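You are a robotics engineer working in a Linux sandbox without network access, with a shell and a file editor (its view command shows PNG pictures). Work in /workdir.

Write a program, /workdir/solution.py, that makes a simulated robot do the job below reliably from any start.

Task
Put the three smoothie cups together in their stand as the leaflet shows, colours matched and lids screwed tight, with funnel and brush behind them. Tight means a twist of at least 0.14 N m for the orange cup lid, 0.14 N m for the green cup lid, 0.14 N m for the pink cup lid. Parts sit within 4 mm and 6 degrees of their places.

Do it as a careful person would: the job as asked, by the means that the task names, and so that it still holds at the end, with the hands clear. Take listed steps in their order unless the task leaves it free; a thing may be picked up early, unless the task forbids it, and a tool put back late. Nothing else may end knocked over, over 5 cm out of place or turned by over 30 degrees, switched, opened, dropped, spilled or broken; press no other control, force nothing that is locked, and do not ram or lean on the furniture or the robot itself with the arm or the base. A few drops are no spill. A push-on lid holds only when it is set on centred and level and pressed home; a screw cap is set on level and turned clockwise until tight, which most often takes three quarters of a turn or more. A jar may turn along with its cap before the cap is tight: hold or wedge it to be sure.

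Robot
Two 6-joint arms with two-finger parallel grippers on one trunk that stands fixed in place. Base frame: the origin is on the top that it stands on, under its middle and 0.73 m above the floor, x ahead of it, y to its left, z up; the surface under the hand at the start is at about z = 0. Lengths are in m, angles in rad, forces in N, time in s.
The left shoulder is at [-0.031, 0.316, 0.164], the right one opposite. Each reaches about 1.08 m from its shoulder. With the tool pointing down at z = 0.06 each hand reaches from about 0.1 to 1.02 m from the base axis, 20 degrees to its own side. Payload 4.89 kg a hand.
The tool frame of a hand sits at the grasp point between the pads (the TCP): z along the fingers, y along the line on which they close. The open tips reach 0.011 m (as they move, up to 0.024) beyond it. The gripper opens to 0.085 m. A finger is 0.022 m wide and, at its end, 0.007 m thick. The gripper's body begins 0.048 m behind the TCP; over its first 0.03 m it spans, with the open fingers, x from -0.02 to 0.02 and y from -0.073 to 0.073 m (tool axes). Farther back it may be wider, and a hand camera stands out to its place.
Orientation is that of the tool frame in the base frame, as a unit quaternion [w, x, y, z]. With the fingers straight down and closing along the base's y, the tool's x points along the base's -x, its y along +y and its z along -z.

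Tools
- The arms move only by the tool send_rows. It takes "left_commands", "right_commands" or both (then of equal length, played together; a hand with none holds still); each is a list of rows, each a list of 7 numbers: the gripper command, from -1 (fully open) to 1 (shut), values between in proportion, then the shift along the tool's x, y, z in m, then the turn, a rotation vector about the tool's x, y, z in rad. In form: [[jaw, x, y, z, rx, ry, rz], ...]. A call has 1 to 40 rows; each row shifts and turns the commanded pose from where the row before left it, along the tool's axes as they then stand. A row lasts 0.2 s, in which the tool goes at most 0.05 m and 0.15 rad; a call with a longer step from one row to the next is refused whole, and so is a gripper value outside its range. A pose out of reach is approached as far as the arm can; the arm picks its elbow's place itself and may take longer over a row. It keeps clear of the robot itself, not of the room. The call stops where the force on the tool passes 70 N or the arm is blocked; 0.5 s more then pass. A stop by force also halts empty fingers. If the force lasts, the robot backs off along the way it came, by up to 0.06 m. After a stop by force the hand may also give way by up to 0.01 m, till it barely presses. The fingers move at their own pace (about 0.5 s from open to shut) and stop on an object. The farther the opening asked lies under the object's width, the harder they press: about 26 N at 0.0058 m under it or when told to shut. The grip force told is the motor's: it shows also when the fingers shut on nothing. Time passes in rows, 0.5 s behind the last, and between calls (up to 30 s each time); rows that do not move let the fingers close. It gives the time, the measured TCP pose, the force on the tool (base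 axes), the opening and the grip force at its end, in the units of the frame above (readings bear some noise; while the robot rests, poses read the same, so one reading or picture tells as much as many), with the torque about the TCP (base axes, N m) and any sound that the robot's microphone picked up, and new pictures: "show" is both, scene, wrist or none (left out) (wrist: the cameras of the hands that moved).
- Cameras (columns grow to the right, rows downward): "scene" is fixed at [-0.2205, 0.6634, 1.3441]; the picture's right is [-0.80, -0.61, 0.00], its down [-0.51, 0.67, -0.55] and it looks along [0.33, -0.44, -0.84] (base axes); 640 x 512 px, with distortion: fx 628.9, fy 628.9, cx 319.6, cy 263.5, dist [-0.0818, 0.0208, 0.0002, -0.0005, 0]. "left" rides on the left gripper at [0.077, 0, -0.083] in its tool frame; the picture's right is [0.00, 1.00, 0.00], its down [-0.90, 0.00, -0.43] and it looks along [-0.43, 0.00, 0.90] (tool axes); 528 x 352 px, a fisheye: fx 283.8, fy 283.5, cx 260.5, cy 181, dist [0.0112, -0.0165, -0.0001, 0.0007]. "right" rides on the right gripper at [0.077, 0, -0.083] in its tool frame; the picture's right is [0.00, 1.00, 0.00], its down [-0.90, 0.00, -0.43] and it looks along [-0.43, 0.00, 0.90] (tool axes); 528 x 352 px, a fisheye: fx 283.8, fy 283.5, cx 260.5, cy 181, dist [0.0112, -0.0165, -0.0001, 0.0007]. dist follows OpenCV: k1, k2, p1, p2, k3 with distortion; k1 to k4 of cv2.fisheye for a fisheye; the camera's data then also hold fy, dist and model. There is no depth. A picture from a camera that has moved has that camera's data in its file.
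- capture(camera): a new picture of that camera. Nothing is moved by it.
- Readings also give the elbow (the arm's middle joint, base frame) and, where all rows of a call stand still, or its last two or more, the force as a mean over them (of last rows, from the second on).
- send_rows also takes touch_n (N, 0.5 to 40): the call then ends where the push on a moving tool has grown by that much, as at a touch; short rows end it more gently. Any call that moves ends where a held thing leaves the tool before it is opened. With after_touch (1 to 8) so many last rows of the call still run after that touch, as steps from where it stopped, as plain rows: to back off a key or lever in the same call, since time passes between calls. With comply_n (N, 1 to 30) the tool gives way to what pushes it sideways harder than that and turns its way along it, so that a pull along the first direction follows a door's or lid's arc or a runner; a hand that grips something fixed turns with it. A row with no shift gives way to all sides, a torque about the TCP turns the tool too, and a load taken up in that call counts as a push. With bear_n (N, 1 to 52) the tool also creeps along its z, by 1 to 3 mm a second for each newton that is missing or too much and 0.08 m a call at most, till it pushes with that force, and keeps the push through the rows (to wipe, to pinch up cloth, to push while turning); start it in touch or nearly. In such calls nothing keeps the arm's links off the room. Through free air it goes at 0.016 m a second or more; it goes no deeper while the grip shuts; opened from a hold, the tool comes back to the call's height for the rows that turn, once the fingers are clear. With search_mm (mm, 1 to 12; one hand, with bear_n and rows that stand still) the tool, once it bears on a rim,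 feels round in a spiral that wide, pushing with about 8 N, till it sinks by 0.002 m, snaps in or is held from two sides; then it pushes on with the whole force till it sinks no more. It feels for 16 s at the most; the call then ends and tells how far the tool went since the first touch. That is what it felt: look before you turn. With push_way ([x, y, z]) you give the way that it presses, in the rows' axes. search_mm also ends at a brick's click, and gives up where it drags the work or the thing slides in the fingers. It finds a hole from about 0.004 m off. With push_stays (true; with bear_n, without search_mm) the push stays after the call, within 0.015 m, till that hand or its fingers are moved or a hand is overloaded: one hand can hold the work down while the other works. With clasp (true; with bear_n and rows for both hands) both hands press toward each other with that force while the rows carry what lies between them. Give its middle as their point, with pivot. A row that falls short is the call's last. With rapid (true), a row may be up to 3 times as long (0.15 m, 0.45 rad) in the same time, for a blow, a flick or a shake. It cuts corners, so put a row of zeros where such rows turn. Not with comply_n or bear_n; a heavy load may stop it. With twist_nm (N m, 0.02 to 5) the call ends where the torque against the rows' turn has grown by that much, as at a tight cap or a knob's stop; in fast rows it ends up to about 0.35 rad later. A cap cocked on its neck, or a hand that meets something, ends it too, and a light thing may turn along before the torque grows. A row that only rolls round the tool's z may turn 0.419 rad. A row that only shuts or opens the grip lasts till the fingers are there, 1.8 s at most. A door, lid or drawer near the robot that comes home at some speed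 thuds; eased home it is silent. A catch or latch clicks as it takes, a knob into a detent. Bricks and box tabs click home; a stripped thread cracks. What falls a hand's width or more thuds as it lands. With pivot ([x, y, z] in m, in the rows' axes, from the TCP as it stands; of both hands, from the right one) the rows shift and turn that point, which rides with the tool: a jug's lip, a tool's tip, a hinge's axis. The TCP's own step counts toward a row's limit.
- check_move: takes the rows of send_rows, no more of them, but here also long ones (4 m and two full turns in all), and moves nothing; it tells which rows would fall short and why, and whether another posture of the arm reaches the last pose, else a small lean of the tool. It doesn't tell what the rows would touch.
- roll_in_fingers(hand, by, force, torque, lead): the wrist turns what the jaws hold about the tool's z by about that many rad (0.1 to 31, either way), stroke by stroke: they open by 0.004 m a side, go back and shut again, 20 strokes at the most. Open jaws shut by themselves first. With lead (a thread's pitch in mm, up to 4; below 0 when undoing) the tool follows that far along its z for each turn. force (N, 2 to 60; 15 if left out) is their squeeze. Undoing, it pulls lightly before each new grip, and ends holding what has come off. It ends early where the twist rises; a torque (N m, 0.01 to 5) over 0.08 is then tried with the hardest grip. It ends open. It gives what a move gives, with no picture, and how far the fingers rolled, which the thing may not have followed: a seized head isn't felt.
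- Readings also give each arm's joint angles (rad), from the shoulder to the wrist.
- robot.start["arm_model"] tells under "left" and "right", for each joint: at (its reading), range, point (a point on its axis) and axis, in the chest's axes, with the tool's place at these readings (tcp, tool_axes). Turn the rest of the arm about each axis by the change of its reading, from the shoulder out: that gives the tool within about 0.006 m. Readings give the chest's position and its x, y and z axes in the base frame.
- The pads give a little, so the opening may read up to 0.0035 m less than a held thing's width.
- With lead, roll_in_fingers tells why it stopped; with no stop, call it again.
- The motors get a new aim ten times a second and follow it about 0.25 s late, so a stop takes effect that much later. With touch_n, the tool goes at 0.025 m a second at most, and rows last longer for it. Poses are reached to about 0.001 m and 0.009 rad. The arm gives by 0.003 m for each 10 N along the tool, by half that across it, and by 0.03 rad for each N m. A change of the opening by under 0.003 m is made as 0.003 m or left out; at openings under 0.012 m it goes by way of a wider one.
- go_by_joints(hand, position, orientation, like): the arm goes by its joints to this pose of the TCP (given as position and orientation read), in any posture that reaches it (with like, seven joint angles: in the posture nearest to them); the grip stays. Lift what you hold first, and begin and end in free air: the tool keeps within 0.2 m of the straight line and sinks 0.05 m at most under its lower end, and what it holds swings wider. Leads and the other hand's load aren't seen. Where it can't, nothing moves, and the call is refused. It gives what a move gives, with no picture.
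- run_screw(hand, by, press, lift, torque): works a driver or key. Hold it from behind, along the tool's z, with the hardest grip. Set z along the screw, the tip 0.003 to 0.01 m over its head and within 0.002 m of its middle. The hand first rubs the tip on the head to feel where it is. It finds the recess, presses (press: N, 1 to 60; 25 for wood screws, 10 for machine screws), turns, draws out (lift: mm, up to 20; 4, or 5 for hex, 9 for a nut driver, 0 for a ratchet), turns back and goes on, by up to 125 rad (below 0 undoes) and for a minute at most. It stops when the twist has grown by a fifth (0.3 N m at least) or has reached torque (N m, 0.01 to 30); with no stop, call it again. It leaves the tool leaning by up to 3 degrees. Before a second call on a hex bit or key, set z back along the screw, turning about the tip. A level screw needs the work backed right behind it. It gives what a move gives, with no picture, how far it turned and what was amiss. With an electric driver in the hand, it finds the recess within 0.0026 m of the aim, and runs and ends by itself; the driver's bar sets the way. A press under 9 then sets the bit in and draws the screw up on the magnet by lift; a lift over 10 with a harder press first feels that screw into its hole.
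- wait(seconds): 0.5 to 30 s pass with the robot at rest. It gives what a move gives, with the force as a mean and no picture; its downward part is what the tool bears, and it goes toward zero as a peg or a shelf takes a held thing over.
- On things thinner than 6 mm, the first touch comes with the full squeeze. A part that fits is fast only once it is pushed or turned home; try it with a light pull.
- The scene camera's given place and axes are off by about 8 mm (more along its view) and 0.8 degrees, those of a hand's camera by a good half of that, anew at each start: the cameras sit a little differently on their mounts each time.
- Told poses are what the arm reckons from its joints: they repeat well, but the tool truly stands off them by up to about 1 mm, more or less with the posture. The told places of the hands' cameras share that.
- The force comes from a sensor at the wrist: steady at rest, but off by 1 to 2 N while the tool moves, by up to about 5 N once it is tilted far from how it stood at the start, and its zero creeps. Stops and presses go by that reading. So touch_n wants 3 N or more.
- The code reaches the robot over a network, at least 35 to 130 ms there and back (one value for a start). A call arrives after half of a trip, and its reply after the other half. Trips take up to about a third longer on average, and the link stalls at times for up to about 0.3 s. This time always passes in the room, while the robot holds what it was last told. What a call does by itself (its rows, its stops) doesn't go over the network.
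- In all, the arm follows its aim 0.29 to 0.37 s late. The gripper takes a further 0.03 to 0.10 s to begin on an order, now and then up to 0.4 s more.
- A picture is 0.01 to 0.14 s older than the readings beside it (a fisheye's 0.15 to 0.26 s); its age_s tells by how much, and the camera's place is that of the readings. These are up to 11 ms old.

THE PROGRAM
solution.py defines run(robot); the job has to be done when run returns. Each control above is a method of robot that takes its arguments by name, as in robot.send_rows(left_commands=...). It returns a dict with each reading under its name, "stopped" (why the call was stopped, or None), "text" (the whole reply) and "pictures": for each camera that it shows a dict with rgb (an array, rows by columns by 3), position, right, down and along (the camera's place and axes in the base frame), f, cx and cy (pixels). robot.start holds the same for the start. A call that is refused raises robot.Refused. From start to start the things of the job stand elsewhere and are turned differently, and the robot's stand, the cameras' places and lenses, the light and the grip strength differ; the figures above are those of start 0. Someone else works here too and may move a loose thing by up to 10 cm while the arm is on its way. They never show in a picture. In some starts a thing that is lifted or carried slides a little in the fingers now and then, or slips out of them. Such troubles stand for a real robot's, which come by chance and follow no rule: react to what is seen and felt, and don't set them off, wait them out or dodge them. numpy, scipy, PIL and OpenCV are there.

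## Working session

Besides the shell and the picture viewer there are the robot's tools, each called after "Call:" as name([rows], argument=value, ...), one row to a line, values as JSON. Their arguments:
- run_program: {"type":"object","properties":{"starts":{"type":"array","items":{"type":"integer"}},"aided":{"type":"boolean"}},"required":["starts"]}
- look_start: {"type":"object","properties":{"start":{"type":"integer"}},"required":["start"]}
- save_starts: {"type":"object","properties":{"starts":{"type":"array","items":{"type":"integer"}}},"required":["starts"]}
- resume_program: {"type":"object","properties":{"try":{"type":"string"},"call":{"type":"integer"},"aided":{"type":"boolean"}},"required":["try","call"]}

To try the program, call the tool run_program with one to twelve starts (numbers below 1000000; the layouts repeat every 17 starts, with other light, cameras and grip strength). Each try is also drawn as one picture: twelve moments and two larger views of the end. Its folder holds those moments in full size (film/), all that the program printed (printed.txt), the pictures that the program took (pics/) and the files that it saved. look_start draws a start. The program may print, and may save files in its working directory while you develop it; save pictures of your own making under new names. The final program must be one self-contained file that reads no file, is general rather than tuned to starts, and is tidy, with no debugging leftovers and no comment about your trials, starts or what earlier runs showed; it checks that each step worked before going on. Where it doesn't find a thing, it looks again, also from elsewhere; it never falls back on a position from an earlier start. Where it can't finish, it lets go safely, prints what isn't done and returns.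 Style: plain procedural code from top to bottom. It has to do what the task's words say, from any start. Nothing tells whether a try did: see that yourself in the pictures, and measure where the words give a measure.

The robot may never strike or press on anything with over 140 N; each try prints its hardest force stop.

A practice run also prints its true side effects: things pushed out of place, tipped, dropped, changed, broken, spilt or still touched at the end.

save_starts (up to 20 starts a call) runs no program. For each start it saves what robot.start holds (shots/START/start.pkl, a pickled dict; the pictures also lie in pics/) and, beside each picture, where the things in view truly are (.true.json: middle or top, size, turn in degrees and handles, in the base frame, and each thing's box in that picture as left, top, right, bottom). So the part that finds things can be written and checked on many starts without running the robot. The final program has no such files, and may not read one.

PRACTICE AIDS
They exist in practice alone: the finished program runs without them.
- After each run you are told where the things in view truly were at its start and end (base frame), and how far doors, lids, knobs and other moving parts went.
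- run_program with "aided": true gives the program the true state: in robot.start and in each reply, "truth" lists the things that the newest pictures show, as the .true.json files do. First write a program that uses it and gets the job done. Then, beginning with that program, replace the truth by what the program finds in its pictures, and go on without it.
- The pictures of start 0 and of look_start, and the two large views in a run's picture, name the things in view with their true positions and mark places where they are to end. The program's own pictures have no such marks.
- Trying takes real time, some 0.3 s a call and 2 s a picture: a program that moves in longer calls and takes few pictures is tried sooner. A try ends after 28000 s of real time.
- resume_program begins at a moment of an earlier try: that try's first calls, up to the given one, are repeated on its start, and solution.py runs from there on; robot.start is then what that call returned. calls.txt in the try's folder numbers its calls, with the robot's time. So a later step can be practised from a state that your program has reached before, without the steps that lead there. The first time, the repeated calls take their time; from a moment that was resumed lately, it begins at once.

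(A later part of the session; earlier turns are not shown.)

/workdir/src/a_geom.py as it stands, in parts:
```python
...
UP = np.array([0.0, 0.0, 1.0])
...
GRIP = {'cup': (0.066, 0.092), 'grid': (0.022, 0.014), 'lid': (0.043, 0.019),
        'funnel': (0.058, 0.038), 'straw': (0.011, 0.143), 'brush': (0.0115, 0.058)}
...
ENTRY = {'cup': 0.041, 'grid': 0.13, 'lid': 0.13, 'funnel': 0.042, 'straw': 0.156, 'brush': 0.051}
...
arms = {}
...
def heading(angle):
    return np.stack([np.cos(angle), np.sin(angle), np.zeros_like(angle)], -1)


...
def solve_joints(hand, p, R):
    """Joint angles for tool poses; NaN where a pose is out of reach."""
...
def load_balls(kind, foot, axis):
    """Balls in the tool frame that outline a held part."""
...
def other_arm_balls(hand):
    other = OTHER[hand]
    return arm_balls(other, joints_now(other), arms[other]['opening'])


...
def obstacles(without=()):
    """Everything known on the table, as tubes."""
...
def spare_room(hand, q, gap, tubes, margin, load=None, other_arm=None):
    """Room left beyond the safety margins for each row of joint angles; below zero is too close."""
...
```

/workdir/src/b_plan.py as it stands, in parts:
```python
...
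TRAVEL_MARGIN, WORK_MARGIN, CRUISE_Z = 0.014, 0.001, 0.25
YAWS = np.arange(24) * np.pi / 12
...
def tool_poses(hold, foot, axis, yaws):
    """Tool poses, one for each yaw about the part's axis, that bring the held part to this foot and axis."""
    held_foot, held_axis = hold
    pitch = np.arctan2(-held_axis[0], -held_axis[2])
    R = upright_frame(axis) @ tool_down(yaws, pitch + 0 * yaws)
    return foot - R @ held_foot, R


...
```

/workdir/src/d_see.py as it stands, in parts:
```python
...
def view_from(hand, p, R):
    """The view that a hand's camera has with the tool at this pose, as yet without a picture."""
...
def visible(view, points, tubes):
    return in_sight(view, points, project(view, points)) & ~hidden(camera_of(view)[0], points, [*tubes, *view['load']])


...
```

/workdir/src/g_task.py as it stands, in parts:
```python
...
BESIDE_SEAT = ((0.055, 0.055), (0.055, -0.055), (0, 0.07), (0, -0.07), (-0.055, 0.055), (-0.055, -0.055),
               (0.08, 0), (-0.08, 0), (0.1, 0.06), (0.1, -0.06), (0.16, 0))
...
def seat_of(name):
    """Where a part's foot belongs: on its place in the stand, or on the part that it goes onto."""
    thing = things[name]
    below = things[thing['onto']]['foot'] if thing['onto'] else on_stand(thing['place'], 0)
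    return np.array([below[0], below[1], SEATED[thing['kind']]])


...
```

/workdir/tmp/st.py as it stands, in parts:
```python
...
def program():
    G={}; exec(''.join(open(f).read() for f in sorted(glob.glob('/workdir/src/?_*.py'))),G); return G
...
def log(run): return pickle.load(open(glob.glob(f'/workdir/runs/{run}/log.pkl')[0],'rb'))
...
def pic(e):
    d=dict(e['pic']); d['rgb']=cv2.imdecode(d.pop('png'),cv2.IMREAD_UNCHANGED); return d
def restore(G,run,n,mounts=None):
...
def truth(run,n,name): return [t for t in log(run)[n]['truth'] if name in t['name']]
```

View /workdir/runs/046_start155/film.png

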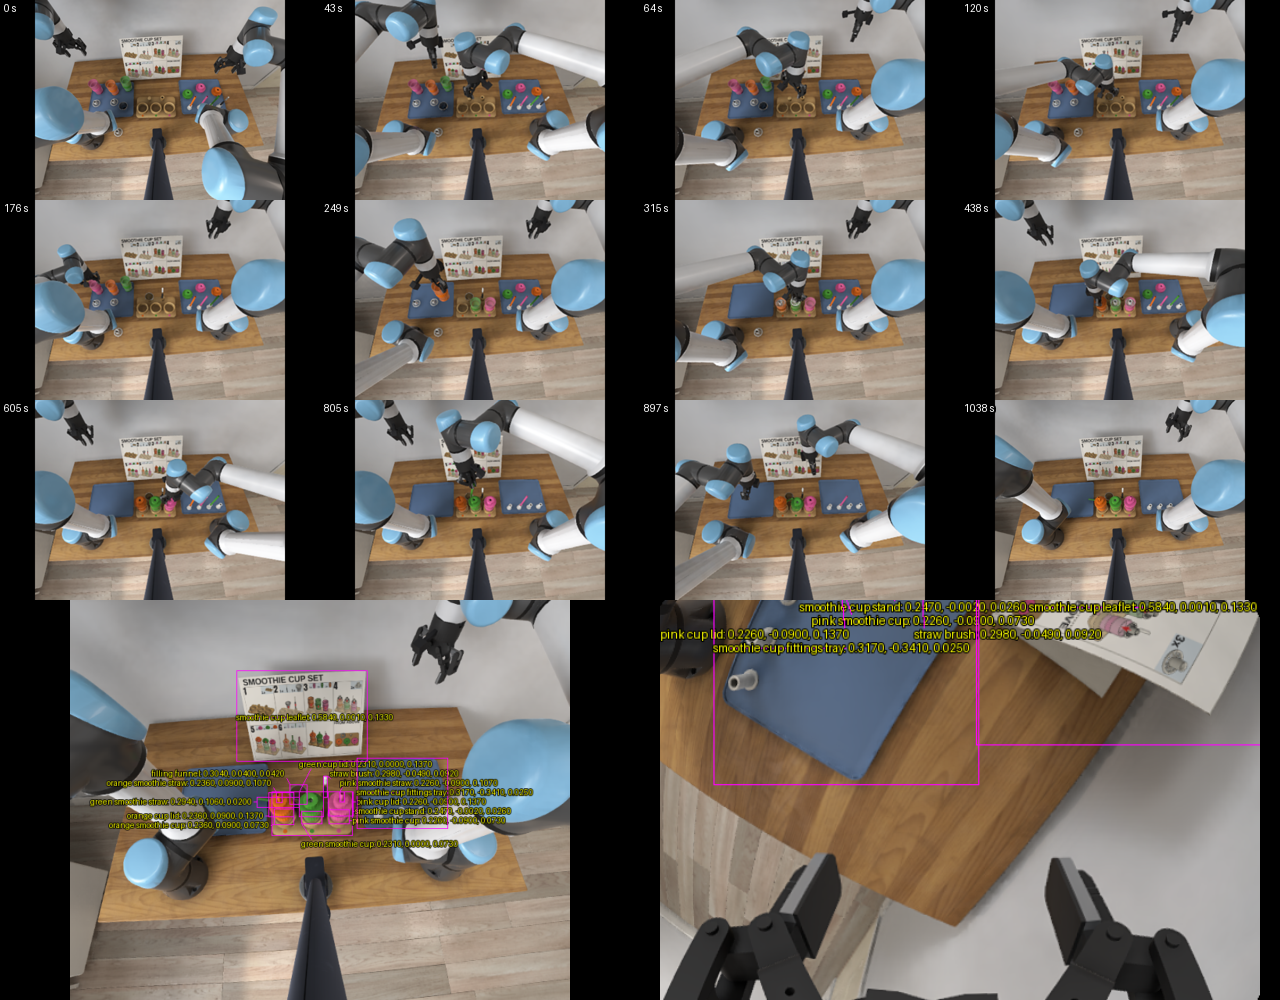

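```bash
cd /workdir && cat tmp/st.py && grep -n "def carried_hold" -B2 -A32 src/e_parts.py && grep -n "def fit_held" -A28 src/*.py && grep -n "def gripped_hold" -A22 src/*.py
```

```text
"""restore program state from a log.pkl entry"""
import glob,pickle,copy,cv2,numpy as np,functools
def program():
    G={}; exec(''.join(open(f).read() for f in sorted(glob.glob('/workdir/src/?_*.py'))),G); return G
@functools.lru_cache(4)
def log(run): return pickle.load(open(glob.glob(f'/workdir/runs/{run}/log.pkl')[0],'rb'))
START=pickle.load(open('/workdir/shots/0/start.pkl','rb'))
def pic(e):
    d=dict(e['pic']); d['rgb']=cv2.imdecode(d.pop('png'),cv2.IMREAD_UNCHANGED); return d
def restore(G,run,n,mounts=None):
    L=log(run); e=L[n]; A=G['arms']
    for i,h in enumerate(('left','right')):
        pose=e['pose'] if e['hand']==h else e['other']
        lens=pic([x for x in L if x['hand']==h][0])
        A[h]=dict(base=np.array(START['chest position'])+START['arm_model'][h]['point'][0],lens=lens,mount=(mounts or e['mounts'])[i],gap=e['opening'] if e['hand']==h else 0.06,opening=e['opening'] if e['hand']==h else 0.06,load=e['load'] if e['hand']==h else None,pose=pose,aim=pose,least_pan=-np.pi)
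    G['things'].clear(); G['things'].update(copy.deepcopy(e['things'])); G['scene'].clear(); G['scene'].update(copy.deepcopy(e['scene']))
    for t in G['things'].values(): t.setdefault('missed',[])
    return G['make_view'](e['hand'],pic(e))
def truth(run,n,name): return [t for t in log(run)[n]['truth'] if name in t['name']]
206-
207-
208:def carried_hold(views, kind, hold):
209-    """The hold as the views show it: as it was, unless a slide and tilt between the pads fit clearly better."""
210-    pivot = ((finger_reach(GRIP[kind][0]) - 0.011) * UP - hold[0]) @ hold[1]
211-    kept = fit_held(views, kind, hold, [0.0005, 0.0005, 0, 0, 0.01, 0], pivot)
212-    slid = fit_held(views, kind, kept[1], [0 if kind in THIN else 0.003, 0.0003, 0.015, 0, 0.16, 0], pivot)
213-    return slid[1] if slid[0] > kept[0] + 0.1 else kept[1]
214-
215-
216-def move_stand(stand):
217-    """Gives the stand a new pose; what is seated in it goes along."""
218-    (old_origin, old_frame), (origin, frame) = stand_pose(scene['stand']), stand_pose(stand)
219-    for thing in things.values():
220-        if thing['seated']:
221-            thing['foot'] = origin + frame @ old_frame.T @ (thing['foot'] - old_origin)
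222-    scene['stand'] = stand
223-
224-
225-def refit_stand(views):
226-    """Fits the stand where it was, or else wherever the last view shows it. Returns whether it was found."""
227-    before = scene['stand']
228-    for anywhere in (False, True):
229-        move_stand(spot_stand(views[-1])[1] if anywhere else before)
230-        reach = [0.012, 0.012, 0, 0, 0, 0.06]
231-        origin, frame, share = fit_pose(views, 'stand', *stand_pose(scene['stand']), reach, obstacles(['stand']))
232-        if share > (0.5 if anywhere else 0.38):
233-            move_stand(np.array([origin[0], origin[1], np.arctan2(frame[1, 0], frame[0, 0])]))
234-            return True
235-    move_stand(before)
236-    return False
237-
238-
239-def refit_seated(views, name):
240-    """Fits a part in its seat. Returns whether it is there."""
src/e_parts.py:189:def fit_held(views, kind, hold, reach, pivot=0.0, tubes=()):
src/e_parts.py-190-    """Fits a held part near its hold. Returns the share of its outline that was found, and the hold that fits."""
src/e_parts.py-191-    p, R = views[-1]['p'], views[-1]['R']
src/e_parts.py-192-    views = [dict(views[-1], image=view['image'], load=[]) for view in views]
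src/e_parts.py-193-    ahead = unit(np.cross([0, 1, 0], hold[1]))
src/e_parts.py-194-    frame = np.column_stack([ahead, np.cross(hold[1], ahead), hold[1]])
src/e_parts.py-195-    foot, frame, share = fit_pose(views, kind, p + R @ hold[0], R @ frame, reach, tubes, pivot)
src/e_parts.py-196-    return share, (R.T @ (foot - p), R.T @ frame[:, 2])
src/e_parts.py-197-
src/e_parts.py-198-
src/e_parts.py-199-def gripped_hold(view, name):
src/e_parts.py-200-    """The hold on a part that has just been gripped where it stands."""
src/e_parts.py-201-    kind, foot, axis = (things[name][key] for key in ('kind', 'foot', 'axis'))
src/e_parts.py-202-    hold = view['R'].T @ (foot - view['p']), view['R'].T @ axis
src/e_parts.py-203-    reach = [0, 0, 0, 0.025, 0.025, 0] if kind in THIN else [0.004, 0.004, 0, 0, 0, 0]
src/e_parts.py-204-    share, fitted = fit_held([view], kind, hold, reach, 0, obstacles([name]))
src/e_parts.py-205-    return fitted if share > 0.4 else hold
src/e_parts.py-206-
src/e_parts.py-207-
src/e_parts.py-208-def carried_hold(views, kind, hold):
src/e_parts.py-209-    """The hold as the views show it: as it was, unless a slide and tilt between the pads fit clearly better."""
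src/e_parts.py-210-    pivot = ((finger_reach(GRIP[kind][0]) - 0.011) * UP - hold[0]) @ hold[1]
src/e_parts.py-211-    kept = fit_held(views, kind, hold, [0.0005, 0.0005, 0, 0, 0.01, 0], pivot)
src/e_parts.py-212-    slid = fit_held(views, kind, kept[1], [0 if kind in THIN else 0.003, 0.0003, 0.015, 0, 0.16, 0], pivot)
src/e_parts.py-213-    return slid[1] if slid[0] > kept[0] + 0.1 else kept[1]
src/e_parts.py-214-
src/e_parts.py-215-
src/e_parts.py-216-def move_stand(stand):
src/e_parts.py-217-    """Gives the stand a new pose; what is seated in it goes along."""
src/e_parts.py:199:def gripped_hold(view, name):
src/e_parts.py-200-    """The hold on a part that has just been gripped where it stands."""
src/e_parts.py-201-    kind, foot, axis = (things[name][key] for key in ('kind', 'foot', 'axis'))
src/e_parts.py-202-    hold = view['R'].T @ (foot - view['p']), view['R'].T @ axis
src/e_parts.py-203-    reach = [0, 0, 0, 0.025, 0.025, 0] if kind in THIN else [0.004, 0.004, 0, 0, 0, 0]
src/e_parts.py-204-    share, fitted = fit_held([view], kind, hold, reach, 0, obstacles([name]))
src/e_parts.py-205-    return fitted if share > 0.4 else hold
src/e_parts.py-206-
src/e_parts.py-207-
src/e_parts.py-208-def carried_hold(views, kind, hold):
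src/e_parts.py-209-    """The hold as the views show it: as it was, unless a slide and tilt between the pads fit clearly better."""
src/e_parts.py-210-    pivot = ((finger_reach(GRIP[kind][0]) - 0.011) * UP - hold[0]) @ hold[1]
src/e_parts.py-211-    kept = fit_held(views, kind, hold, [0.0005, 0.0005, 0, 0, 0.01, 0], pivot)
src/e_parts.py-212-    slid = fit_held(views, kind, kept[1], [0 if kind in THIN else 0.003, 0.0003, 0.015, 0, 0.16, 0], pivot)
src/e_parts.py-213-    return slid[1] if slid[0] > kept[0] + 0.1 else kept[1]
src/e_parts.py-214-
src/e_parts.py-215-
src/e_parts.py-216-def move_stand(stand):
src/e_parts.py-217-    """Gives the stand a new pose; what is seated in it goes along."""
src/e_parts.py-218-    (old_origin, old_frame), (origin, frame) = stand_pose(scene['stand']), stand_pose(stand)
src/e_parts.py-219-    for thing in things.values():
src/e_parts.py-220-        if thing['seated']:
src/e_parts.py-221-            thing['foot'] = origin + frame @ old_frame.T @ (thing['foot'] - old_origin)
```

```bash
cd /workdir && awk '/^seat_part green straw/{f=1} f' runs/046_start155/trace.txt | cut -c1-200 | grep -v "fit stand\|refit_stand\|travel .*->\|^ *travel" | sed -n 150,215p
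```

```text
    view_seat green straw right 0.785
    view_seat  -> None  0.1s
      #440 t808 r x1  at [0.2334, 0.0022, 0.3466] err [-0.5, -0.3, 0.1] F [0.6, 0.7, -0.9] gap 0.0107  
    #441 t809 r x2  at [0.2333, 0.0022, 0.3468] err [-0.6, -0.3, 0.3] F [0.7, 1.2, -0.9] gap 0.0107  
    VIEW 95
      fit lid share 0.87 moved [ 0.  -0.3  0. ]
    refit_seated (view95) green lid -> True  0.0s
      fit_held (view95) straw ([-0.0427 0.0000 0.1651],[0.2767 -0.0059 -0.9609]) (0.001,0.001,0,0,0.010,0) 0.157 -> (0.582,([-0.0407 0.0005 0.1657],[0.2678 -0.0059 -0.9635]))  0.0s
      fit_held (view95) straw ([-0.0407 0.0005 0.1657],[0.2678 -0.0059 -0.9635]) (0,0.000,0.015,0,0.160,0) 0.157 -> (0.604,([-0.0408 0.0006 0.1660],[0.2675 -0.0059 -0.9636]))  0.0s
    carried_hold (view95) straw ([-0.0427 0.0000 0.1651],[0.2767 -0.0059 -0.9609]) -> ([-0.0407 0.0005 0.1657],[0.2678 -0.0059 -0.9635])  0.1s
    lower right [0.2303 -0.0004 0.0210] 0.135 0.785
      #443 t810 r x1  at [0.2343, 0.0028, 0.3347] err [-0.0, -0.1, 0.2] F [-0.2, 0.6, -1.2] gap 0.0107  
      #444 t813 r x30 touch_n at [0.2351, 0.0033, 0.3015] err [0.8, 0.4, 116.0] F [0.2, 0.3, -1.0] gap 0.0107 stopped in row 9 (right hand): the force on the tool changed by as much as was asked; the 
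      #445 t817 r x24 touch_n at [0.2348, 0.003, 0.2207] err [-0.3, -0.3, 35.2] F [-0.1, 0.9, -1.4] gap 0.0107 stopped in row 19 (right hand): the force on the tool changed by as much as was asked; th
      #446 t826 r x3 bear_n,search_mm,push_way at [0.2424, 0.0157, 0.1724] err [7.6, 12.7, -48.3] F [1.8, 1.9, 3.0] gap 0.0107  
      #447 t828 r x1 touch_n at [0.2426, 0.0157, 0.1719] err [0.2, 0.0, 0.5] F [2.5, 3.7, 3.6] gap 0.0107  
    lower  -> True  0.1s
  put_in_seat  -> True  0.7s
  #448 t830 r x2  at [0.2426, 0.0159, 0.1719] err [0.2, 0.2, 0.5] F [-0.4, 0.3, -0.3] gap 0.0235  
  #449 t831 r x3  at [0.2419, 0.0149, 0.2301] err [-0.5, -0.8, -0.3] F [-0.2, 0.1, -0.4] gap 0.0235  
  #450 t832 r x2  at [0.2419, 0.015, 0.2302] err [-0.5, -0.7, -0.2] F [0.3, 0.3, -0.7] gap 0.0235  
  VIEW 96
  check_seated green straw (view96)
      fit straw share 0.44 moved [2.3 3.6 0. ]
    refit_seated (view96) green straw -> False  0.0s
    look_at [0.2304 -0.0007 0.1930] 0.200
        #452 t835 r x7  at [0.2413, -0.0003, 0.2902] err [0.4, 0.4, -0.2] F [0.1, -0.1, 0.1] gap 0.0235  
      #453 t836 r x2  at [0.2413, -0.0002, 0.2901] err [0.4, 0.5, -0.3] F [0.0, -0.5, 0.0] gap 0.0853  
      VIEW 97
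    look_at  -> (view97)  0.1s
      fit straw share 0.43 moved [4.4 2.4 0. ]
    refit_seated (view97) green straw -> False  0.0s
    look_at [0.2305 -0.0009 0.1930] 0.200
        #455 t841 r x18  at [0.225, 0.0078, 0.2907] err [-0.2, -0.5, 0.3] F [0.6, 1.5, -1.3] gap 0.0853  
      #456 t842 r x2  at [0.225, 0.0077, 0.2906] err [-0.2, -0.6, 0.2] F [0.5, 1.1, -1.3] gap 0.0853  
      VIEW 98
    look_at  -> (view98)  0.1s
      fit straw share 0.41 moved [-1.6  5.2  0. ]
    refit_seated (view98) green straw -> False  0.0s
    look_at [0.2308 -0.0010 0.1930] 0.200
        #458 t846 r x16  at [0.526, -0.3532, 0.3518] err [1.4, 1.4, -1.1] F [0.0, 0.2, -0.5] gap 0.0853  
        #459 t852 l x23  at [0.2237, -0.0089, 0.2918] err [0.4, -0.4, 1.4] F [0.1, -0.5, 0.1] gap 0.0304  
      #460 t854 l x2  at [0.2237, -0.009, 0.2915] err [0.4, -0.5, 1.1] F [0.4, -0.8, -0.1] gap 0.0853  
      VIEW 99
    look_at  -> (view99)  0.2s
      fit straw share 0.25 moved [-4.1 -3.9  0. ]
    refit_seated (view99) green straw -> False  0.0s
  check_seated  -> False  1.0s
  #462 t855 r x2  at [0.5259, -0.353, 0.3518] err [1.3, 1.6, -1.1] F [-0.1, 0.6, -0.4] gap 0.0853  
  VIEW 100
  find_again green straw [0.2300 -0.0003 0.0210] view100
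    look_for (green straw) [0.2300 -0.0003 0.0210] (view100) 0.130
      find_part (view100) green straw [0.2300 -0.0003 0.0210] 0.130 -> (0,None)  0.0s
      find_lying_straw (view100) green straw [0.2300 -0.0003 0.0210] 0.130 -> (0,None,[0.0000 0.0000 1.0000])  0.3s
      look_at [0.2300 -0.0003 0.0000] 0.320
          #464 t857 l x3  at [0.2428, 0.0135, 0.2137] err [-0.3, 0.8, -0.1] F [0.4, -0.6, 0.1] gap 0.0853  
        #465 t858 l x2  at [0.2428, 0.0134, 0.2139] err [-0.3, 0.7, 0.1] F [0.3, -0.8, 0.1] gap 0.0853  
        VIEW 101
      look_at  -> (view101)  0.1s
      find_part (view101) green straw [0.2300 -0.0003 0.0000] 0.220 -> (0.055,[0.4100 -0.0589 0.0000])  0.2s
      find_lying_straw (view101) green straw [0.2300 -0.0003 0.0000] 0.220 -> (0.028,[0.0925 -0.0238 0.0105],[0.9526 0.3042 0.0000])  0.5s
      look_at [0.2600 0.0600 0.0200] 0.320
          #467 t860 l x3  at [0.273, 0.0729, 0.2338] err [-0.1, -0.2, -0.0] F [0.3, -1.1, 0.0] gap 0.0853  
        #468 t861 l x2  at [0.2729, 0.0728, 0.2339] err [-0.2, -0.3, 0.1] F [0.3, -1.2, 0.2] gap 0.0853  
        VIEW 102
      look_at  -> (view102)  0.1s
```

```bash
cd /workdir && cat > tmp/t_155.py <<'E'
import sys; sys.path.insert(0,'tmp')
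import st, numpy as np, cv2
np.set_printoptions(precision=4,suppress=True)
G=st.program(); run='046_start155'
print(st.truth(run,86,'green smoothie straw'), st.truth(run,86,'green cup lid'))
ims=[]
for n in (85,86,87,94,95,96):
    v=st.restore(G,run,n); e=st.log(run)[n]
    t=st.truth(run,n,'green smoothie straw')
    c=np.array(t[0]['centre']) if t else None
    if e['load']:
        h=e['load'][1]; print(n,'est mid',v['p']+v['R']@(h[0]+0.086*h[1]),'true',c,'true in tool',v['R'].T@(c-v['p']))
    else: print(n,c, c is not None and v['R'].T@(c-v['p']))
    im=st.pic(e)['rgb'][...,::-1]
    ims.append(cv2.resize(im[100:352,135:387],None,fx=1.7,fy=1.7,interpolation=cv2.INTER_CUBIC))
cv2.imwrite('tmp/a.png',np.vstack([np.hstack(ims[:3]),np.hstack(ims[3:])]))
E
python3 tmp/t_155.py
```

```text
[{'name': 'green smoothie straw', 'centre': [0.232, 0.0, 0.261], 'size': [0.011, 0.011, 0.172], 'yaw': -61.0, 'tilt': 0, 'foot_top_z': [0.175, 0.347]}] [{'name': 'green cup lid', 'centre': [0.231, 0.0, 0.137], 'size': [0.074, 0.074, 0.038], 'yaw': -170.0, 'tilt': 0, 'foot_top_z': [0.118, 0.156]}]
85 [ 0.221 -0.373  0.091] [-0.0207 -0.0004  0.0819]
86 est mid [0.2317 0.0004 0.2616] true [0.232 0.    0.261] true in tool [-0.021  -0.0002  0.0825]
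87 est mid [0.2306 0.0005 0.2616] true [0.233 0.002 0.261] true in tool [-0.0223 -0.      0.0821]
94 est mid [ 0.2312 -0.0007  0.2612] true [0.238 0.007 0.261] true in tool [-0.0303 -0.0001  0.0792]
95 est mid [ 0.2302 -0.0016  0.2623] true [0.241 0.009 0.263] true in tool [-0.0332 -0.0006  0.0776]
96 [0.262 0.042 0.093] [-0.0508 -0.0017  0.1318]
```

View /workdir/tmp/a.png

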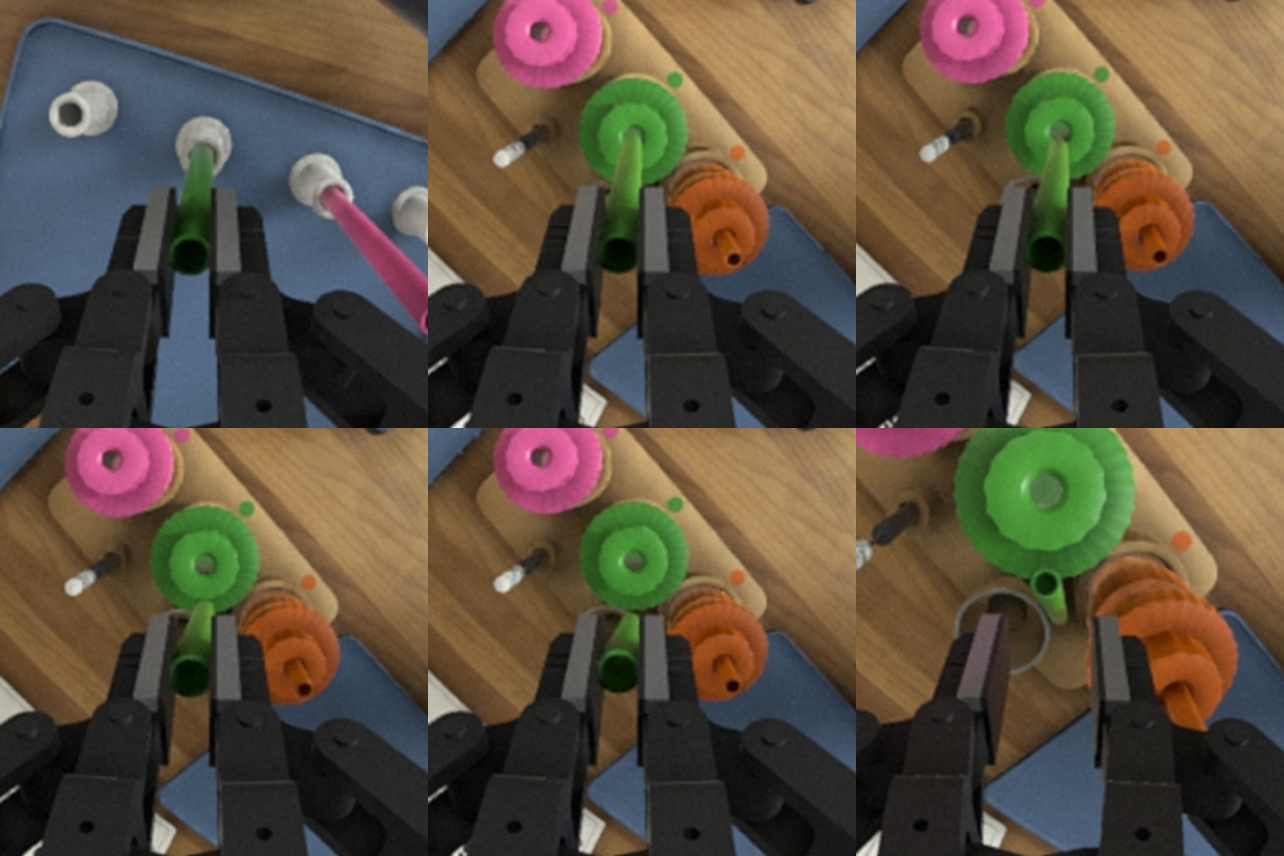

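```bash
cd /workdir && sed -n 239,256p src/e_parts.py && tail -32 runs/046_start155/trace.txt | cut -c1-150 | grep -v "^ *#" && cat > tmp/t_155b.py <<'E'
import sys; sys.path.insert(0,'tmp')
import st, numpy as np, cv2
np.set_printoptions(precision=4,suppress=True)
G=st.program(); run='046_start155'; globals().update(G)
for n in range(88,95):
    t=st.truth(run,n,'green smoothie straw'); print(n,t and (t[0]['centre'],t[0]['tilt']))
v=st.restore(G,run,86); hand='right'; name='green straw'; yaw=0.785
kind,hold=arms[hand]['load']
for back, aside in BESIDE_SEAT:
    centre = seat_of(name) * [1, 1, 0]
    p, R = tool_poses(hold, centre + 0.215 * UP - back * heading(yaw) + aside * heading(yaw + np.pi / 2), UP, yaw)
    goal, load = solve_joints(hand, p, R), load_balls(kind, *hold)
    print(back,aside,spare_room(hand, goal[None], GRIP[kind][0], obstacles(), TRAVEL_MARGIN, load, other_arm_balls(hand))[0],spare_room(hand, goal[None], GRIP[kind][0], obstacles(), TRAVEL_MARGIN, load)[0],visible(view_from(hand, p, R), centre + ENTRY[kind] * UP + 0.033 * heading(YAWS), ()).mean())
E
python3 tmp/t_155b.py; grep -c "view_seat  -> None" runs/0[34]*/trace.txt | grep -v ":0"
```

```text
def refit_seated(views, name):
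    """Fits a part in its seat. Returns whether it is there."""
    share, foot = fit_standing(views, name, things[name]['foot'], 0.004)
    if share > 0.45:
        things[name]['foot'] = foot
    return share > 0.45


def find_leaflet(views):
    """Narrows the room kept free for the leaflet down to where the front edge of its white foot is seen."""
    cells = table_cells((0.3, 0.66), (-0.6, 0.7))
    white = colour_map(views, cells)[..., 3]
    edge = cv2.blur(shifted(white, (0.02, 0)) - shifted(white, (-0.02, 0)), (int(0.42 / CELL), int(0.04 / CELL)))
    x, y, _ = cells.reshape(-1, 3)[edge.argmax()]
    if edge.max() > 0.5:
        scene['leaflet'] = x - 0.01, y, 0.225


    fit straw share 0.83 moved [ 0.8 -0.2  0. ]
  refit_seated (view135) orange straw -> True  0.0s
check_seated  -> True  0.4s
check_seated green straw (view134)
    fit stand share 0.75 moved [0.2 0.1 0. ]
  refit_stand (view134) -> True  0.1s
    fit straw share 0.56 moved [-5.2 -4.7  0. ]
  refit_seated (view134) green straw -> True  0.0s
check_seated  -> True  0.2s
check_seated pink straw (view134)
    fit stand share 0.74 moved [-0. -0.  0.]
  refit_stand (view134) -> True  0.1s
    fit straw share 0.71 moved [ 0.2 -0.5  0. ]
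  refit_seated (view134) pink straw -> True  0.0s
check_seated  -> True  0.2s
check_seated brush (view134)
    fit stand share 0.75 moved [-0.  0.  0.]
  refit_stand (view134) -> True  0.1s
    fit brush share 0.88 moved [-0.4 -0.4  0. ]
  refit_seated (view134) brush -> True  0.0s
check_seated  -> True  0.2s
check_seated funnel (view134)
    fit stand share 0.76 moved [ 0. -0.  0.]
  refit_stand (view134) -> True  0.1s
    fit funnel share 0.86 moved [1.8 1.2 0. ]
  refit_seated (view134) funnel -> True  0.0s
check_seated  -> True  0.2s
withdraw 
withdraw  -> None  0.1s
runs/030_start129/trace.txt:1
runs/030_start135/trace.txt:1
runs/030_start138/trace.txt:1
runs/034_start139/trace.txt:2
runs/034_start142/trace.txt:1
runs/034_start145/trace.txt:1
runs/034_start146/trace.txt:2
runs/042_start1006/trace.txt:2
runs/046_start155/trace.txt:5
runs/046_start156/trace.txt:1
runs/046_start160/trace.txt:3Traceback (most recent call last):
  File "/workdir/tmp/t_155b.py", line 6, in <module>
    t=st.truth(run,n,'green smoothie straw'); print(n,t and (t[0]['centre'],t[0]['tilt']))
  File "/workdir/tmp/st.py", line 19, in truth
    def truth(run,n,name): return [t for t in log(run)[n]['truth'] if name in t['name']]
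                                              ~~~^^^^^
  File "/workdir/tmp/st.py", line 6, in log
    def log(run): return pickle.load(open(glob.glob(f'/workdir/runs/{run}/log.pkl')[0],'rb'))
                                          ~~~~~~~~~~~~~~~~~~~~~~~~~~~~~~~~~~~~~~~~~^^^
IndexError: list index out of range
```

```bash
cd /workdir && cat src/b_plan.py
```

```text
# ---------------------------------------------------------------- planning

TRAVEL_MARGIN, WORK_MARGIN, CRUISE_Z = 0.014, 0.001, 0.25
YAWS = np.arange(24) * np.pi / 12
# How far the fingers may lean from a part's axis, when it stands and when it lies.
PITCHES = (0, 0.15, -0.15, 0.3, -0.3, 0.45, -0.45, 0.6, -0.6, 0.75, -0.75)
LYING_PITCHES = (0.75, -0.75, 1.0, -1.0, 1.25, -1.25, 1.5, -1.5)


def joint_path(hand, stops):
    """Joint angles from stop to stop, close enough together to be one row apart."""
    path = [stops[0][None]]
    for a, b in zip(stops, stops[1:]):
        p, R, _ = arm_frames(hand, np.linspace(a, b, 21))
        shift = np.linalg.norm(np.diff(p, axis=0), axis=1).max()
        turn = Rotation.from_matrix(np.swapaxes(R[:-1], 1, 2) @ R[1:]).magnitude().max()
        rows = int(20 * max(shift / 0.036, turn / 0.12, np.abs(b - a).max() / 20 / 0.16)) + 1
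        path.append(np.linspace(a, b, rows + 1)[1:])
    return np.vstack(path)


def detours(hand, start, goal):
    """Lists of stops to try between two postures: at various heights (a long way goes high), then scattered ones."""
    (p0, p1), (R0, R1), _ = arm_frames(hand, np.array([start, goal]))
    far = np.linalg.norm((p1 - p0)[:2]) > 0.12
    for z in sorted([0, *np.arange(min(p0[2], p1[2]) + 0.04, 0.47, 0.03)], key=lambda z: far and z < CRUISE_Z):
        yield [solve_joints(hand, np.array([p[0], p[1], z]), R) for p, R in ((p0, R0), (p1, R1)) if p[2] < z]
    scatter = np.random.default_rng(0)
    for _ in range(80):
        yield [solve_joints(hand, p + scatter.uniform([-0.1, -0.15, 0], [0.2, 0.15, max(0.42 - p[2], 0.02)]), R)
               for p, R in ((p0, R0), (p1, R1))]


def find_route(hand, start, goal, gap, tubes, load=None, other_arm=None):
    """A clear joint path, or None. Close to its ends it may be as tight as they are."""

    def room(q):
        return spare_room(hand, q, gap, tubes, TRAVEL_MARGIN, load, other_arm)

    at_start, at_goal = np.minimum(room(np.array([start, goal])), 0) - 0.001
    for stops in detours(hand, start, goal):
        if not np.isfinite(stops).all():
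            continue
        path = joint_path(hand, [start, *stops, goal])
        fine = np.linspace(path[:-1], path[1:], 3, endpoint=False, axis=1).reshape(-1, 6)
        p = arm_frames(hand, fine)[0]
        allowed = np.minimum(at_start * (np.linalg.norm(p - p[0], axis=1) < 0.08),
                             at_goal * (np.linalg.norm(p - p[-1], axis=1) < 0.08))
        if np.all(room(fine) >= allowed - 0.001):
            return path
    return None


def pan_range(hand, tubes, pan):
    """How far the shoulder can swing either way from this pan before its housing meets something."""
    pans = np.arange(-2.9, 2.9, 0.02)
    housing = arms[hand]['base'] + 0.138 * SIDE[hand] * np.cross(UP, heading(SIDE[hand] * pans))
    blocked = pans[(tube_distance(housing, tubes) < 0.088) & (np.abs(pans - pan) > 0.1)]
    return blocked[blocked < pan].max(initial=-np.pi), blocked[blocked > pan].min(initial=np.pi)


def rest_postures(hand, tubes):
    """Raised postures that the arm can take; first those with a short swing to its own side and little leaning back."""
    now = joints_now(hand)
    postures = np.array([[pan, lift, elbow, lift + elbow, np.pi / 2, np.clip(now[5], -2.8, 2.8)]
                         for pan in np.arange(-1.8, 0.7, 0.15)
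                         for lift, elbow in ((-0.1, 1.65), (-0.45, 1.95), (-0.8, 2.05), (-0.8, 1.6), (-0.5, 1.0))])
    low, high = pan_range(hand, tubes, now[0])
    postures = postures[(postures[:, 0] > low) & (postures[:, 0] < high)]
    postures = postures[spare_room(hand, postures, arms[hand]['gap'], tubes, TRAVEL_MARGIN) > 0]
    pan, flex = postures[:, 0], postures[:, 3]
    return postures[np.argsort(np.abs(pan - now[0]) + 2 * np.maximum(pan + 0.1, 0) - flex)]


def route_to_any(hand, postures, tubes):
    """A path round the other arm to one of these postures, trying one of each shape on either side; or None."""
    shapes = np.column_stack([postures[:, 1:3], postures[:, 0] > joints_now(hand)[0]])
    for posture in postures[np.sort(np.unique(shapes, axis=0, return_index=True)[1])]:
        path = find_route(hand, joints_now(hand), posture, arms[hand]['gap'], tubes, None, other_arm_balls(hand))
        if path is not None:
            return path
    return None


def parking_route(hand, busy_joints, tubes):
    """The path that takes this arm out of the way of the other one's postures; None if there is none."""
    centres, radii = arm_balls(OTHER[hand], busy_joints, OPEN)
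    swept = centres.reshape(-1, 3), np.tile(radii, len(busy_joints))
    now, gap = joints_now(hand), arms[hand]['gap']
    for margin in (2 * ARM_MARGIN, ARM_MARGIN):
        if ball_distance(*arm_balls(hand, now, gap), *swept) > margin:
            return now[None]
        postures = rest_postures(hand, tubes)
        path = route_to_any(hand, postures[ball_distance(*arm_balls(hand, postures, gap), *swept) > margin], tubes)
        if path is not None:
            return path
    return None


def lying(axis):
    return axis[2] < 0.5


def lies_flat(name):
    return things[name]['kind'] in THIN and lying(things[name]['axis'])


def nominal_hold(name, pitch):
    """Where a part's foot and axis lie in the tool frame when it is gripped with this pitch.

    A thin part that lies flat is taken with the very corners of the fingertips.
    """
    width, lowest = GRIP[things[name]['kind']]
    axis = np.array([-np.sin(pitch), 0, -np.cos(pitch)])
    pads, corner = (finger_reach(width) - 0.011) * UP, 0.011 * (np.cos(pitch) + abs(np.sin(pitch)))
    if lies_flat(name):
        pads = pads + (corner - width / 2 + 0.001) * unit(UP - axis[2] * axis)
    return pads - (lowest + corner) * axis, axis


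def tool_poses(hold, foot, axis, yaws):
    """Tool poses, one for each yaw about the part's axis, that bring the held part to this foot and axis."""
    held_foot, held_axis = hold
    pitch = np.arctan2(-held_axis[0], -held_axis[2])
    R = upright_frame(axis) @ tool_down(yaws, pitch + 0 * yaws)
    return foot - R @ held_foot, R


def beside_base(foot):
    """The direction away from the arm's base that this place is close to; zero if it is close to neither."""
    ways = [(foot - arm['base']) * [1, 1, 0] for arm in arms.values()]
    return sum((unit(way) for way in ways if np.linalg.norm(way) < 0.14), np.zeros(3))


def pick_gap(kind, foot):
    """The opening with which a part is approached; wide open fingers stay farther from a base behind it."""
    return OPEN if beside_base(foot).any() else min(GRIP[kind][0] + 0.022, OPEN)


def release_gap(kind):
    return GRIP[kind][0] + (0.008 if kind == 'grid' else 0.012)


def hover_rise(kind, axis=UP):
    """How far the hand rises from its grip till the fingertips are well above the part."""
    return 0.09 if lying(axis) else height_of(kind) - GRIP[kind][1] + 0.03


def pose_costs(hand, kind, hold, foot, axis, gap, rise, tubes, pans):
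    """For each yaw, how awkward it is to come straight down to the part at this place; inf if it can't be done."""
    p, R = tool_poses(hold, foot, axis, YAWS)
    q = solve_joints(hand, p + np.linspace(0, rise, 4)[:, None, None] * UP, R)
    room = spare_room(hand, q, gap, tubes, WORK_MARGIN).min(0)
    tray = tube([foot[0], foot[1], -0.02], [foot[0], foot[1], min(TRAY_Z, foot[2] - 0.008)], 0, 0.2)
    own_room = spare_room(hand, q, gap, [tray, *part_tubes(kind, foot, axis)], WORK_MARGIN).min(0)
    possible = (np.minimum(room, own_room) > 0) & (np.abs(q[-1, :, 5] - q[0, :, 5]) < 1.5)
    stretch, slant = np.maximum(1.0 - q[0, :, 2], 0), np.abs(R[:, 2, 1])
    possible &= (q[0, :, 0] > pans[0]) & (q[0, :, 0] < pans[1]) & (slant < 0.5)
    return np.where(possible, 25 * np.maximum(0.016 - room, 0) + 0.04 * np.abs(q[0, :, 5]) + stretch + 2 * slant, np.inf)


def transfer_options(name, target, depth, tubes, pan=None):
    """Ways (cost, hand, pitch, yaw at the part, yaw at the target) to move a part into a seat this deep, best first."""
    kind, foot, axis = (things[name][key] for key in ('kind', 'foot', 'axis'))
    options = []
    for hand in HANDS:
        pans = pan_range(hand, tubes, joints_now(hand)[0] if pan is None else pan)
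        for pitch in LYING_PITCHES if lying(axis) else PITCHES:
            hold = nominal_hold(name, pitch)
            take = pose_costs(hand, kind, hold, foot, axis, pick_gap(kind, foot), hover_rise(kind, axis), tubes, pans)
            if np.isinf(take).all():
                continue
            rise = max(depth + 0.02, hover_rise(kind))
            give = pose_costs(hand, kind, hold, target, UP, release_gap(kind), rise, tubes, pans)
            effort = abs(pitch) + np.linalg.norm(foot - arms[hand]['base'])
            options += [(take[i] + give[j] + effort, hand, pitch, YAWS[i], YAWS[j])
                        for i, j in zip(np.argsort(take)[:3], np.argsort(give)[:3]) if take[i] + give[j] < np.inf]
    return sorted(options)


def first_lift(kind, foot):
    """How a part is lifted before it is carried off: out of its holder, or away from a base beside it."""
    away = beside_base(foot)
    return 0.06 * UP if kind in THIN else 0.03 * away + 0.012 * UP if away.any() else 0.03 * UP


def plan_transfer(name, target, depth, failed=()):
    """The best way to move a part for which there are clear paths, with the other arm's way aside."""
    kind, foot, axis = (things[name][key] for key in ('kind', 'foot', 'axis'))
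    tubes = obstacles([name])
    options = [option[1:] for option in transfer_options(name, target, depth, tubes)]
    for hand, pitch, take_yaw, give_yaw in sorted(options, key=lambda way: failed.count(way[:3]))[:15]:
        hold = nominal_hold(name, pitch)
        p, R = tool_poses(hold, foot, axis, take_yaw)
        hover, low, lifted = solve_joints(hand, p + [hover_rise(kind, axis) * UP, 0 * UP, first_lift(kind, foot)], R)
        p, R = tool_poses(hold, target, UP, give_yaw)
        above, seated = solve_joints(hand, np.array([p + (depth + 0.02) * UP, p]), R)
        approach = find_route(hand, joints_now(hand), hover, min(arms[hand]['gap'], pick_gap(kind, foot)), obstacles())
        if approach is None or not np.isfinite(lifted).all():
            continue
        carry = find_route(hand, lifted, above, GRIP[kind][0], tubes, load_balls(kind, *hold))
        if carry is None:
            continue
        aside = parking_route(OTHER[hand], np.vstack([approach[::2], carry[::2], hover, low, above, seated]), obstacles())
        if aside is not None:
            return (hand, pitch, take_yaw, give_yaw), aside
    return None, None


def way_into_open(name):
    """The shift that gives a toppled part the most room."""
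    kind, foot, axis = (things[name][key] for key in ('kind', 'foot', 'axis'))
    shifts = 0.06 * heading(YAWS)
    body = foot + np.linspace(0, height_of(kind), 5)[:, None] * axis + shifts[:, None]
    bases = [tube(arm['base'] * [1, 1, 0], arm['base'], 0, 0.12) for arm in arms.values()]
    room = np.min([tube_distance(body, obstacles([name]) + bases), leaflet_distance(body), body[..., 0]], 0)
    return shifts[room.min(1).argmax()]


def foot_grips(name, shift):
    """Ways (hand, place, axes) to grip a toppled part by its narrow foot and draw it along, the roomiest first.

    One finger goes down right beside the part, where it may brush the leaflet.
    """
    kind, foot, axis = (things[name][key] for key in ('kind', 'foot', 'axis'))
    slack = OPEN / 2 - min(radius for *_, radius in BODY['lying ' + kind]) - 0.002
    options = []
    for hand, turn, pitch, side in product(HANDS, (0, np.pi), (0, 0.4, -0.4), (-1, 1)):
        R = tool_down(np.arctan2(axis[1], axis[0]) + turn, pitch)
        p = foot + 0.015 * axis + side * slack * R[:, 1] + 0.003 * UP - finger_reach(OPEN) * R[:, 2]
        q = solve_joints(hand, p + [0.09 * UP, 0.04 * UP, 0 * UP, shift], R)
        room = spare_room(hand, q, OPEN, [], -0.012).min()
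        low, high = pan_range(hand, obstacles(), joints_now(hand)[0])
        if room > 0 and low < q[0, 0] < high:
            centres, radii = arm_balls(hand, q, OPEN)
            options.append((min(room, np.min(tube_distance(centres, obstacles([name])) - radii)), hand, p, R))
    return [option[1:] for option in sorted(options, key=lambda option: -option[0]) if option[0] > 0]
```

```bash
cd /workdir && sed -i "s/run='046_start155'; globals().update(G)/globals().update(G); run='046_start155'/" tmp/t_155b.py && python3 tmp/t_155b.py; grep -n "def visible" -A18 src/*.py | cut -d- -f3-; grep -n "def fit_pose" -A42 src/*.py | cut -d- -f3- ; grep -n "def fit_standing" -A12 src/*.py | cut -d- -f3-;  grep -n "def view_from" -A14 src/*.py | cut -d- -f3-
```

```text
88 ([0.235, 0.003, 0.261], 4)
89 ([0.229, -0.371, 0.156], 7)
90 ([0.23, -0.37, 0.091], 8)
91 ([0.23, -0.37, 0.091], 8)
92 ([0.23, -0.37, 0.091], 8)
93 ([0.231, -0.372, 0.091], 8)
94 ([0.238, 0.007, 0.261], 8)
0.055 0.055 0.016294693955559117 0.016294693955559117 0.5
0.055 -0.055 -0.014984083221466202 -0.014984083221466202 0.6666666666666666
0 0.07 -0.012853483439358812 -0.012853483439358812 1.0
0 -0.07 -0.014953094912634787 -0.014953094912634787 1.0
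-0.055 0.055 -0.014599144743671008 -0.014599144743671008 1.0
-0.055 -0.055 -0.014988042847762936 -0.014988042847762936 1.0
0.08 0 0.012017597063400123 0.012017597063400123 0.125
-0.08 0 -0.01492318438260902 -0.01492318438260902 1.0
0.1 0.06 0.04677604879436413 0.04677604879436413 0.20833333333333334
0.1 -0.06 0.006650629623899687 0.006650629623899687 0.375
0.16 0 0.06505273376503407 0.06505273376503407 0.375
src/d_see.py:90:def visible(view, points, tubes):
    return in_sight(view, points, project(view, points)) & ~hidden(camera_of(view)[0], points, [*tubes, *view['load']])


# ---------------------------------------------------------------- fitting outlines

# Edges: circles (height, radius, shade) and walls (from height, to height, and the radius at each).
# The shade is 1 where the inside is lighter than the outside, -1 where it is darker, 0 where that depends.
CIRCLES = {'cup': [(0.115, 0.033, 0), (0.115, 0.03, -1), (0.0915, 0.0255, -1), (0.001, 0.029, 0)],
           'lying cup': [(0.115, 0.033, 0), (0.075, 0.0335, 0), (0.051, 0.0335, 0), (0.012, 0.0292, 0), (0.001, 0.029, 0)],
           'grid': [(0.004, 0.0285, 1), (0.004, 0.0234, -1), (0.032, 0.011, 0), (0.0313, 0.0077, -1)],
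           'lid': [(0.0383, 0.0216, 0), (0.0362, 0.0061, -1), (0.0162, 0.037, 0), (0.002, 0.037, 0)],
           'funnel': [(0.054, 0.029, 0), (0.054, 0.026, -1)],
           'lying funnel': [(0.054, 0.029, 0), (0, 0.0163, 0)],
           'straw': [(0.172, 0.0055, 0), (0.172, 0.004, -1), (0, 0.0055, 0)],
           'brush': [(0.154, 0.005, 0), (0.1142, 0.005, 1), (0, 0.0058, 0)],
           'holder': [(0.045, 0.011, 1), (0.045, 0.0063, -1), (0.003, 0.016, 1)],
           'ring': [(0.041, 0.038, 1), (0.041, 0.0302, -1)], 'dot': [(0.0154, 0.0072, 0)],
           'peg': [(0.042, 0.0131, 1)], 'socket': [(0.051, 0.014, 1), (0.051, 0.0064, -1)]}
src/d_see.py:197:def fit_pose(views, kind, origin, frame, reach, tubes=(), pivot=0.0):
    """Fits a thing to its edges in the views. Returns its origin, its frame and the share of its outline that was found.

    The reach is how far it may have shifted along its own axes, and turned about them at the height of the pivot.
    """
    reach, pivot = np.array(reach, float), pivot * UP

    def pose(x):
        turned = frame @ Rotation.from_rotvec(x[..., 3:]).as_matrix()
        return origin + x[..., :3] @ frame.T + (frame - turned) @ pivot, turned

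    def refine(x):
        def errors(x):
            return np.concatenate([misses(view, e, *pose(x)) for view, e in zip(views, edges)])

        for span in (3, 2, 1.5):
            edges = [find_edges(view, kind, *pose(x), span, tubes) for view in views]
            x = robust_fit(errors, x, reach, span)
        return x, np.sum(np.abs(errors(x)) < 0.9) / max(sum(e[3] for e in edges), 20)

    height, length = (0, 0.13) if kind == 'stand' else (height_of(kind), max(height_of(kind), 0.05))
    step = 0.007 * min(np.linalg.norm(camera_of(view)[0] - origin - 0.7 * height * frame[:, 2]) for view in views)
    counts = (reach * np.repeat([1, length], 3) / step).astype(int)
    while np.prod(2 * counts + 1) > 9000:
        counts[counts.argmax()] -= 1
    trials = np.stack(np.meshgrid(*[np.arange(-n, n + 1) * r / max(n, 1) for n, r in zip(counts, reach)]), -1).reshape(-1, 6)
    trials = np.vstack([np.zeros(6), trials])
    support, seen = sum(edge_support(view, kind, *pose(trials), tubes) for view in views)
    near, far = refine(trials[0]), refine(trials[np.argmax(support / (seen + 0.2 * seen[0] + 1))])
    x, share = far if far[1] > near[1] + 0.05 else near
    return (*pose(x), share)


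# ---------------------------------------------------------------- the stand

CELL = 0.002


def table_cells(x_range, y_range):
    return np.stack(np.meshgrid(np.arange(*x_range, CELL), np.arange(*y_range, CELL), [0.0], indexing='ij'), -1)[:, :, 0]


def stand_pose(stand):
src/e_parts.py:55:def fit_standing(views, name, foot, reach):
    """Fits a part that stands upright near this foot. Returns the share of its outline that was found, and its foot."""
    foot, _, share = fit_pose(views, things[name]['kind'], foot, np.eye(3), [reach, reach, 0, 0, 0, 0], obstacles([name]))
    return share, foot


def cells_round(centre, radius):
    return table_cells(*np.clip(centre[:2, None] + [-radius, radius], TABLE[:, :1], TABLE[:, 1:]))


def level_distance(a, b):
    return np.linalg.norm((a - b)[..., :2], axis=-1)

src/d_see.py:9:def view_from(hand, p, R):
    """The view that a hand's camera has with the tool at this pose, as yet without a picture."""
    balls = arm_balls(hand, solve_joints(hand, p, R), arms[hand]['opening']), other_arm_balls(hand)
    load = []
    if arms[hand]['load']:
        kind, (foot, axis) = arms[hand]['load']
        load = part_tubes(kind, p + R @ foot, R @ axis)
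    return dict(hand=hand, p=p, R=R, balls=[np.concatenate(part) for part in zip(*balls)], load=load)


def make_view(hand, picture):
    axes = Rotation.from_matrix(np.column_stack([picture[key] for key in ('right', 'down', 'along')])).as_matrix()
    view = view_from(hand, arms[hand]['pose'][0], axes @ CAMERA_AXES.T)
    view['image'] = cv2.GaussianBlur(picture['rgb'].astype(np.float32), (0, 0), 0.6)
    view['colours'] = colour_shares(view['image'])
```

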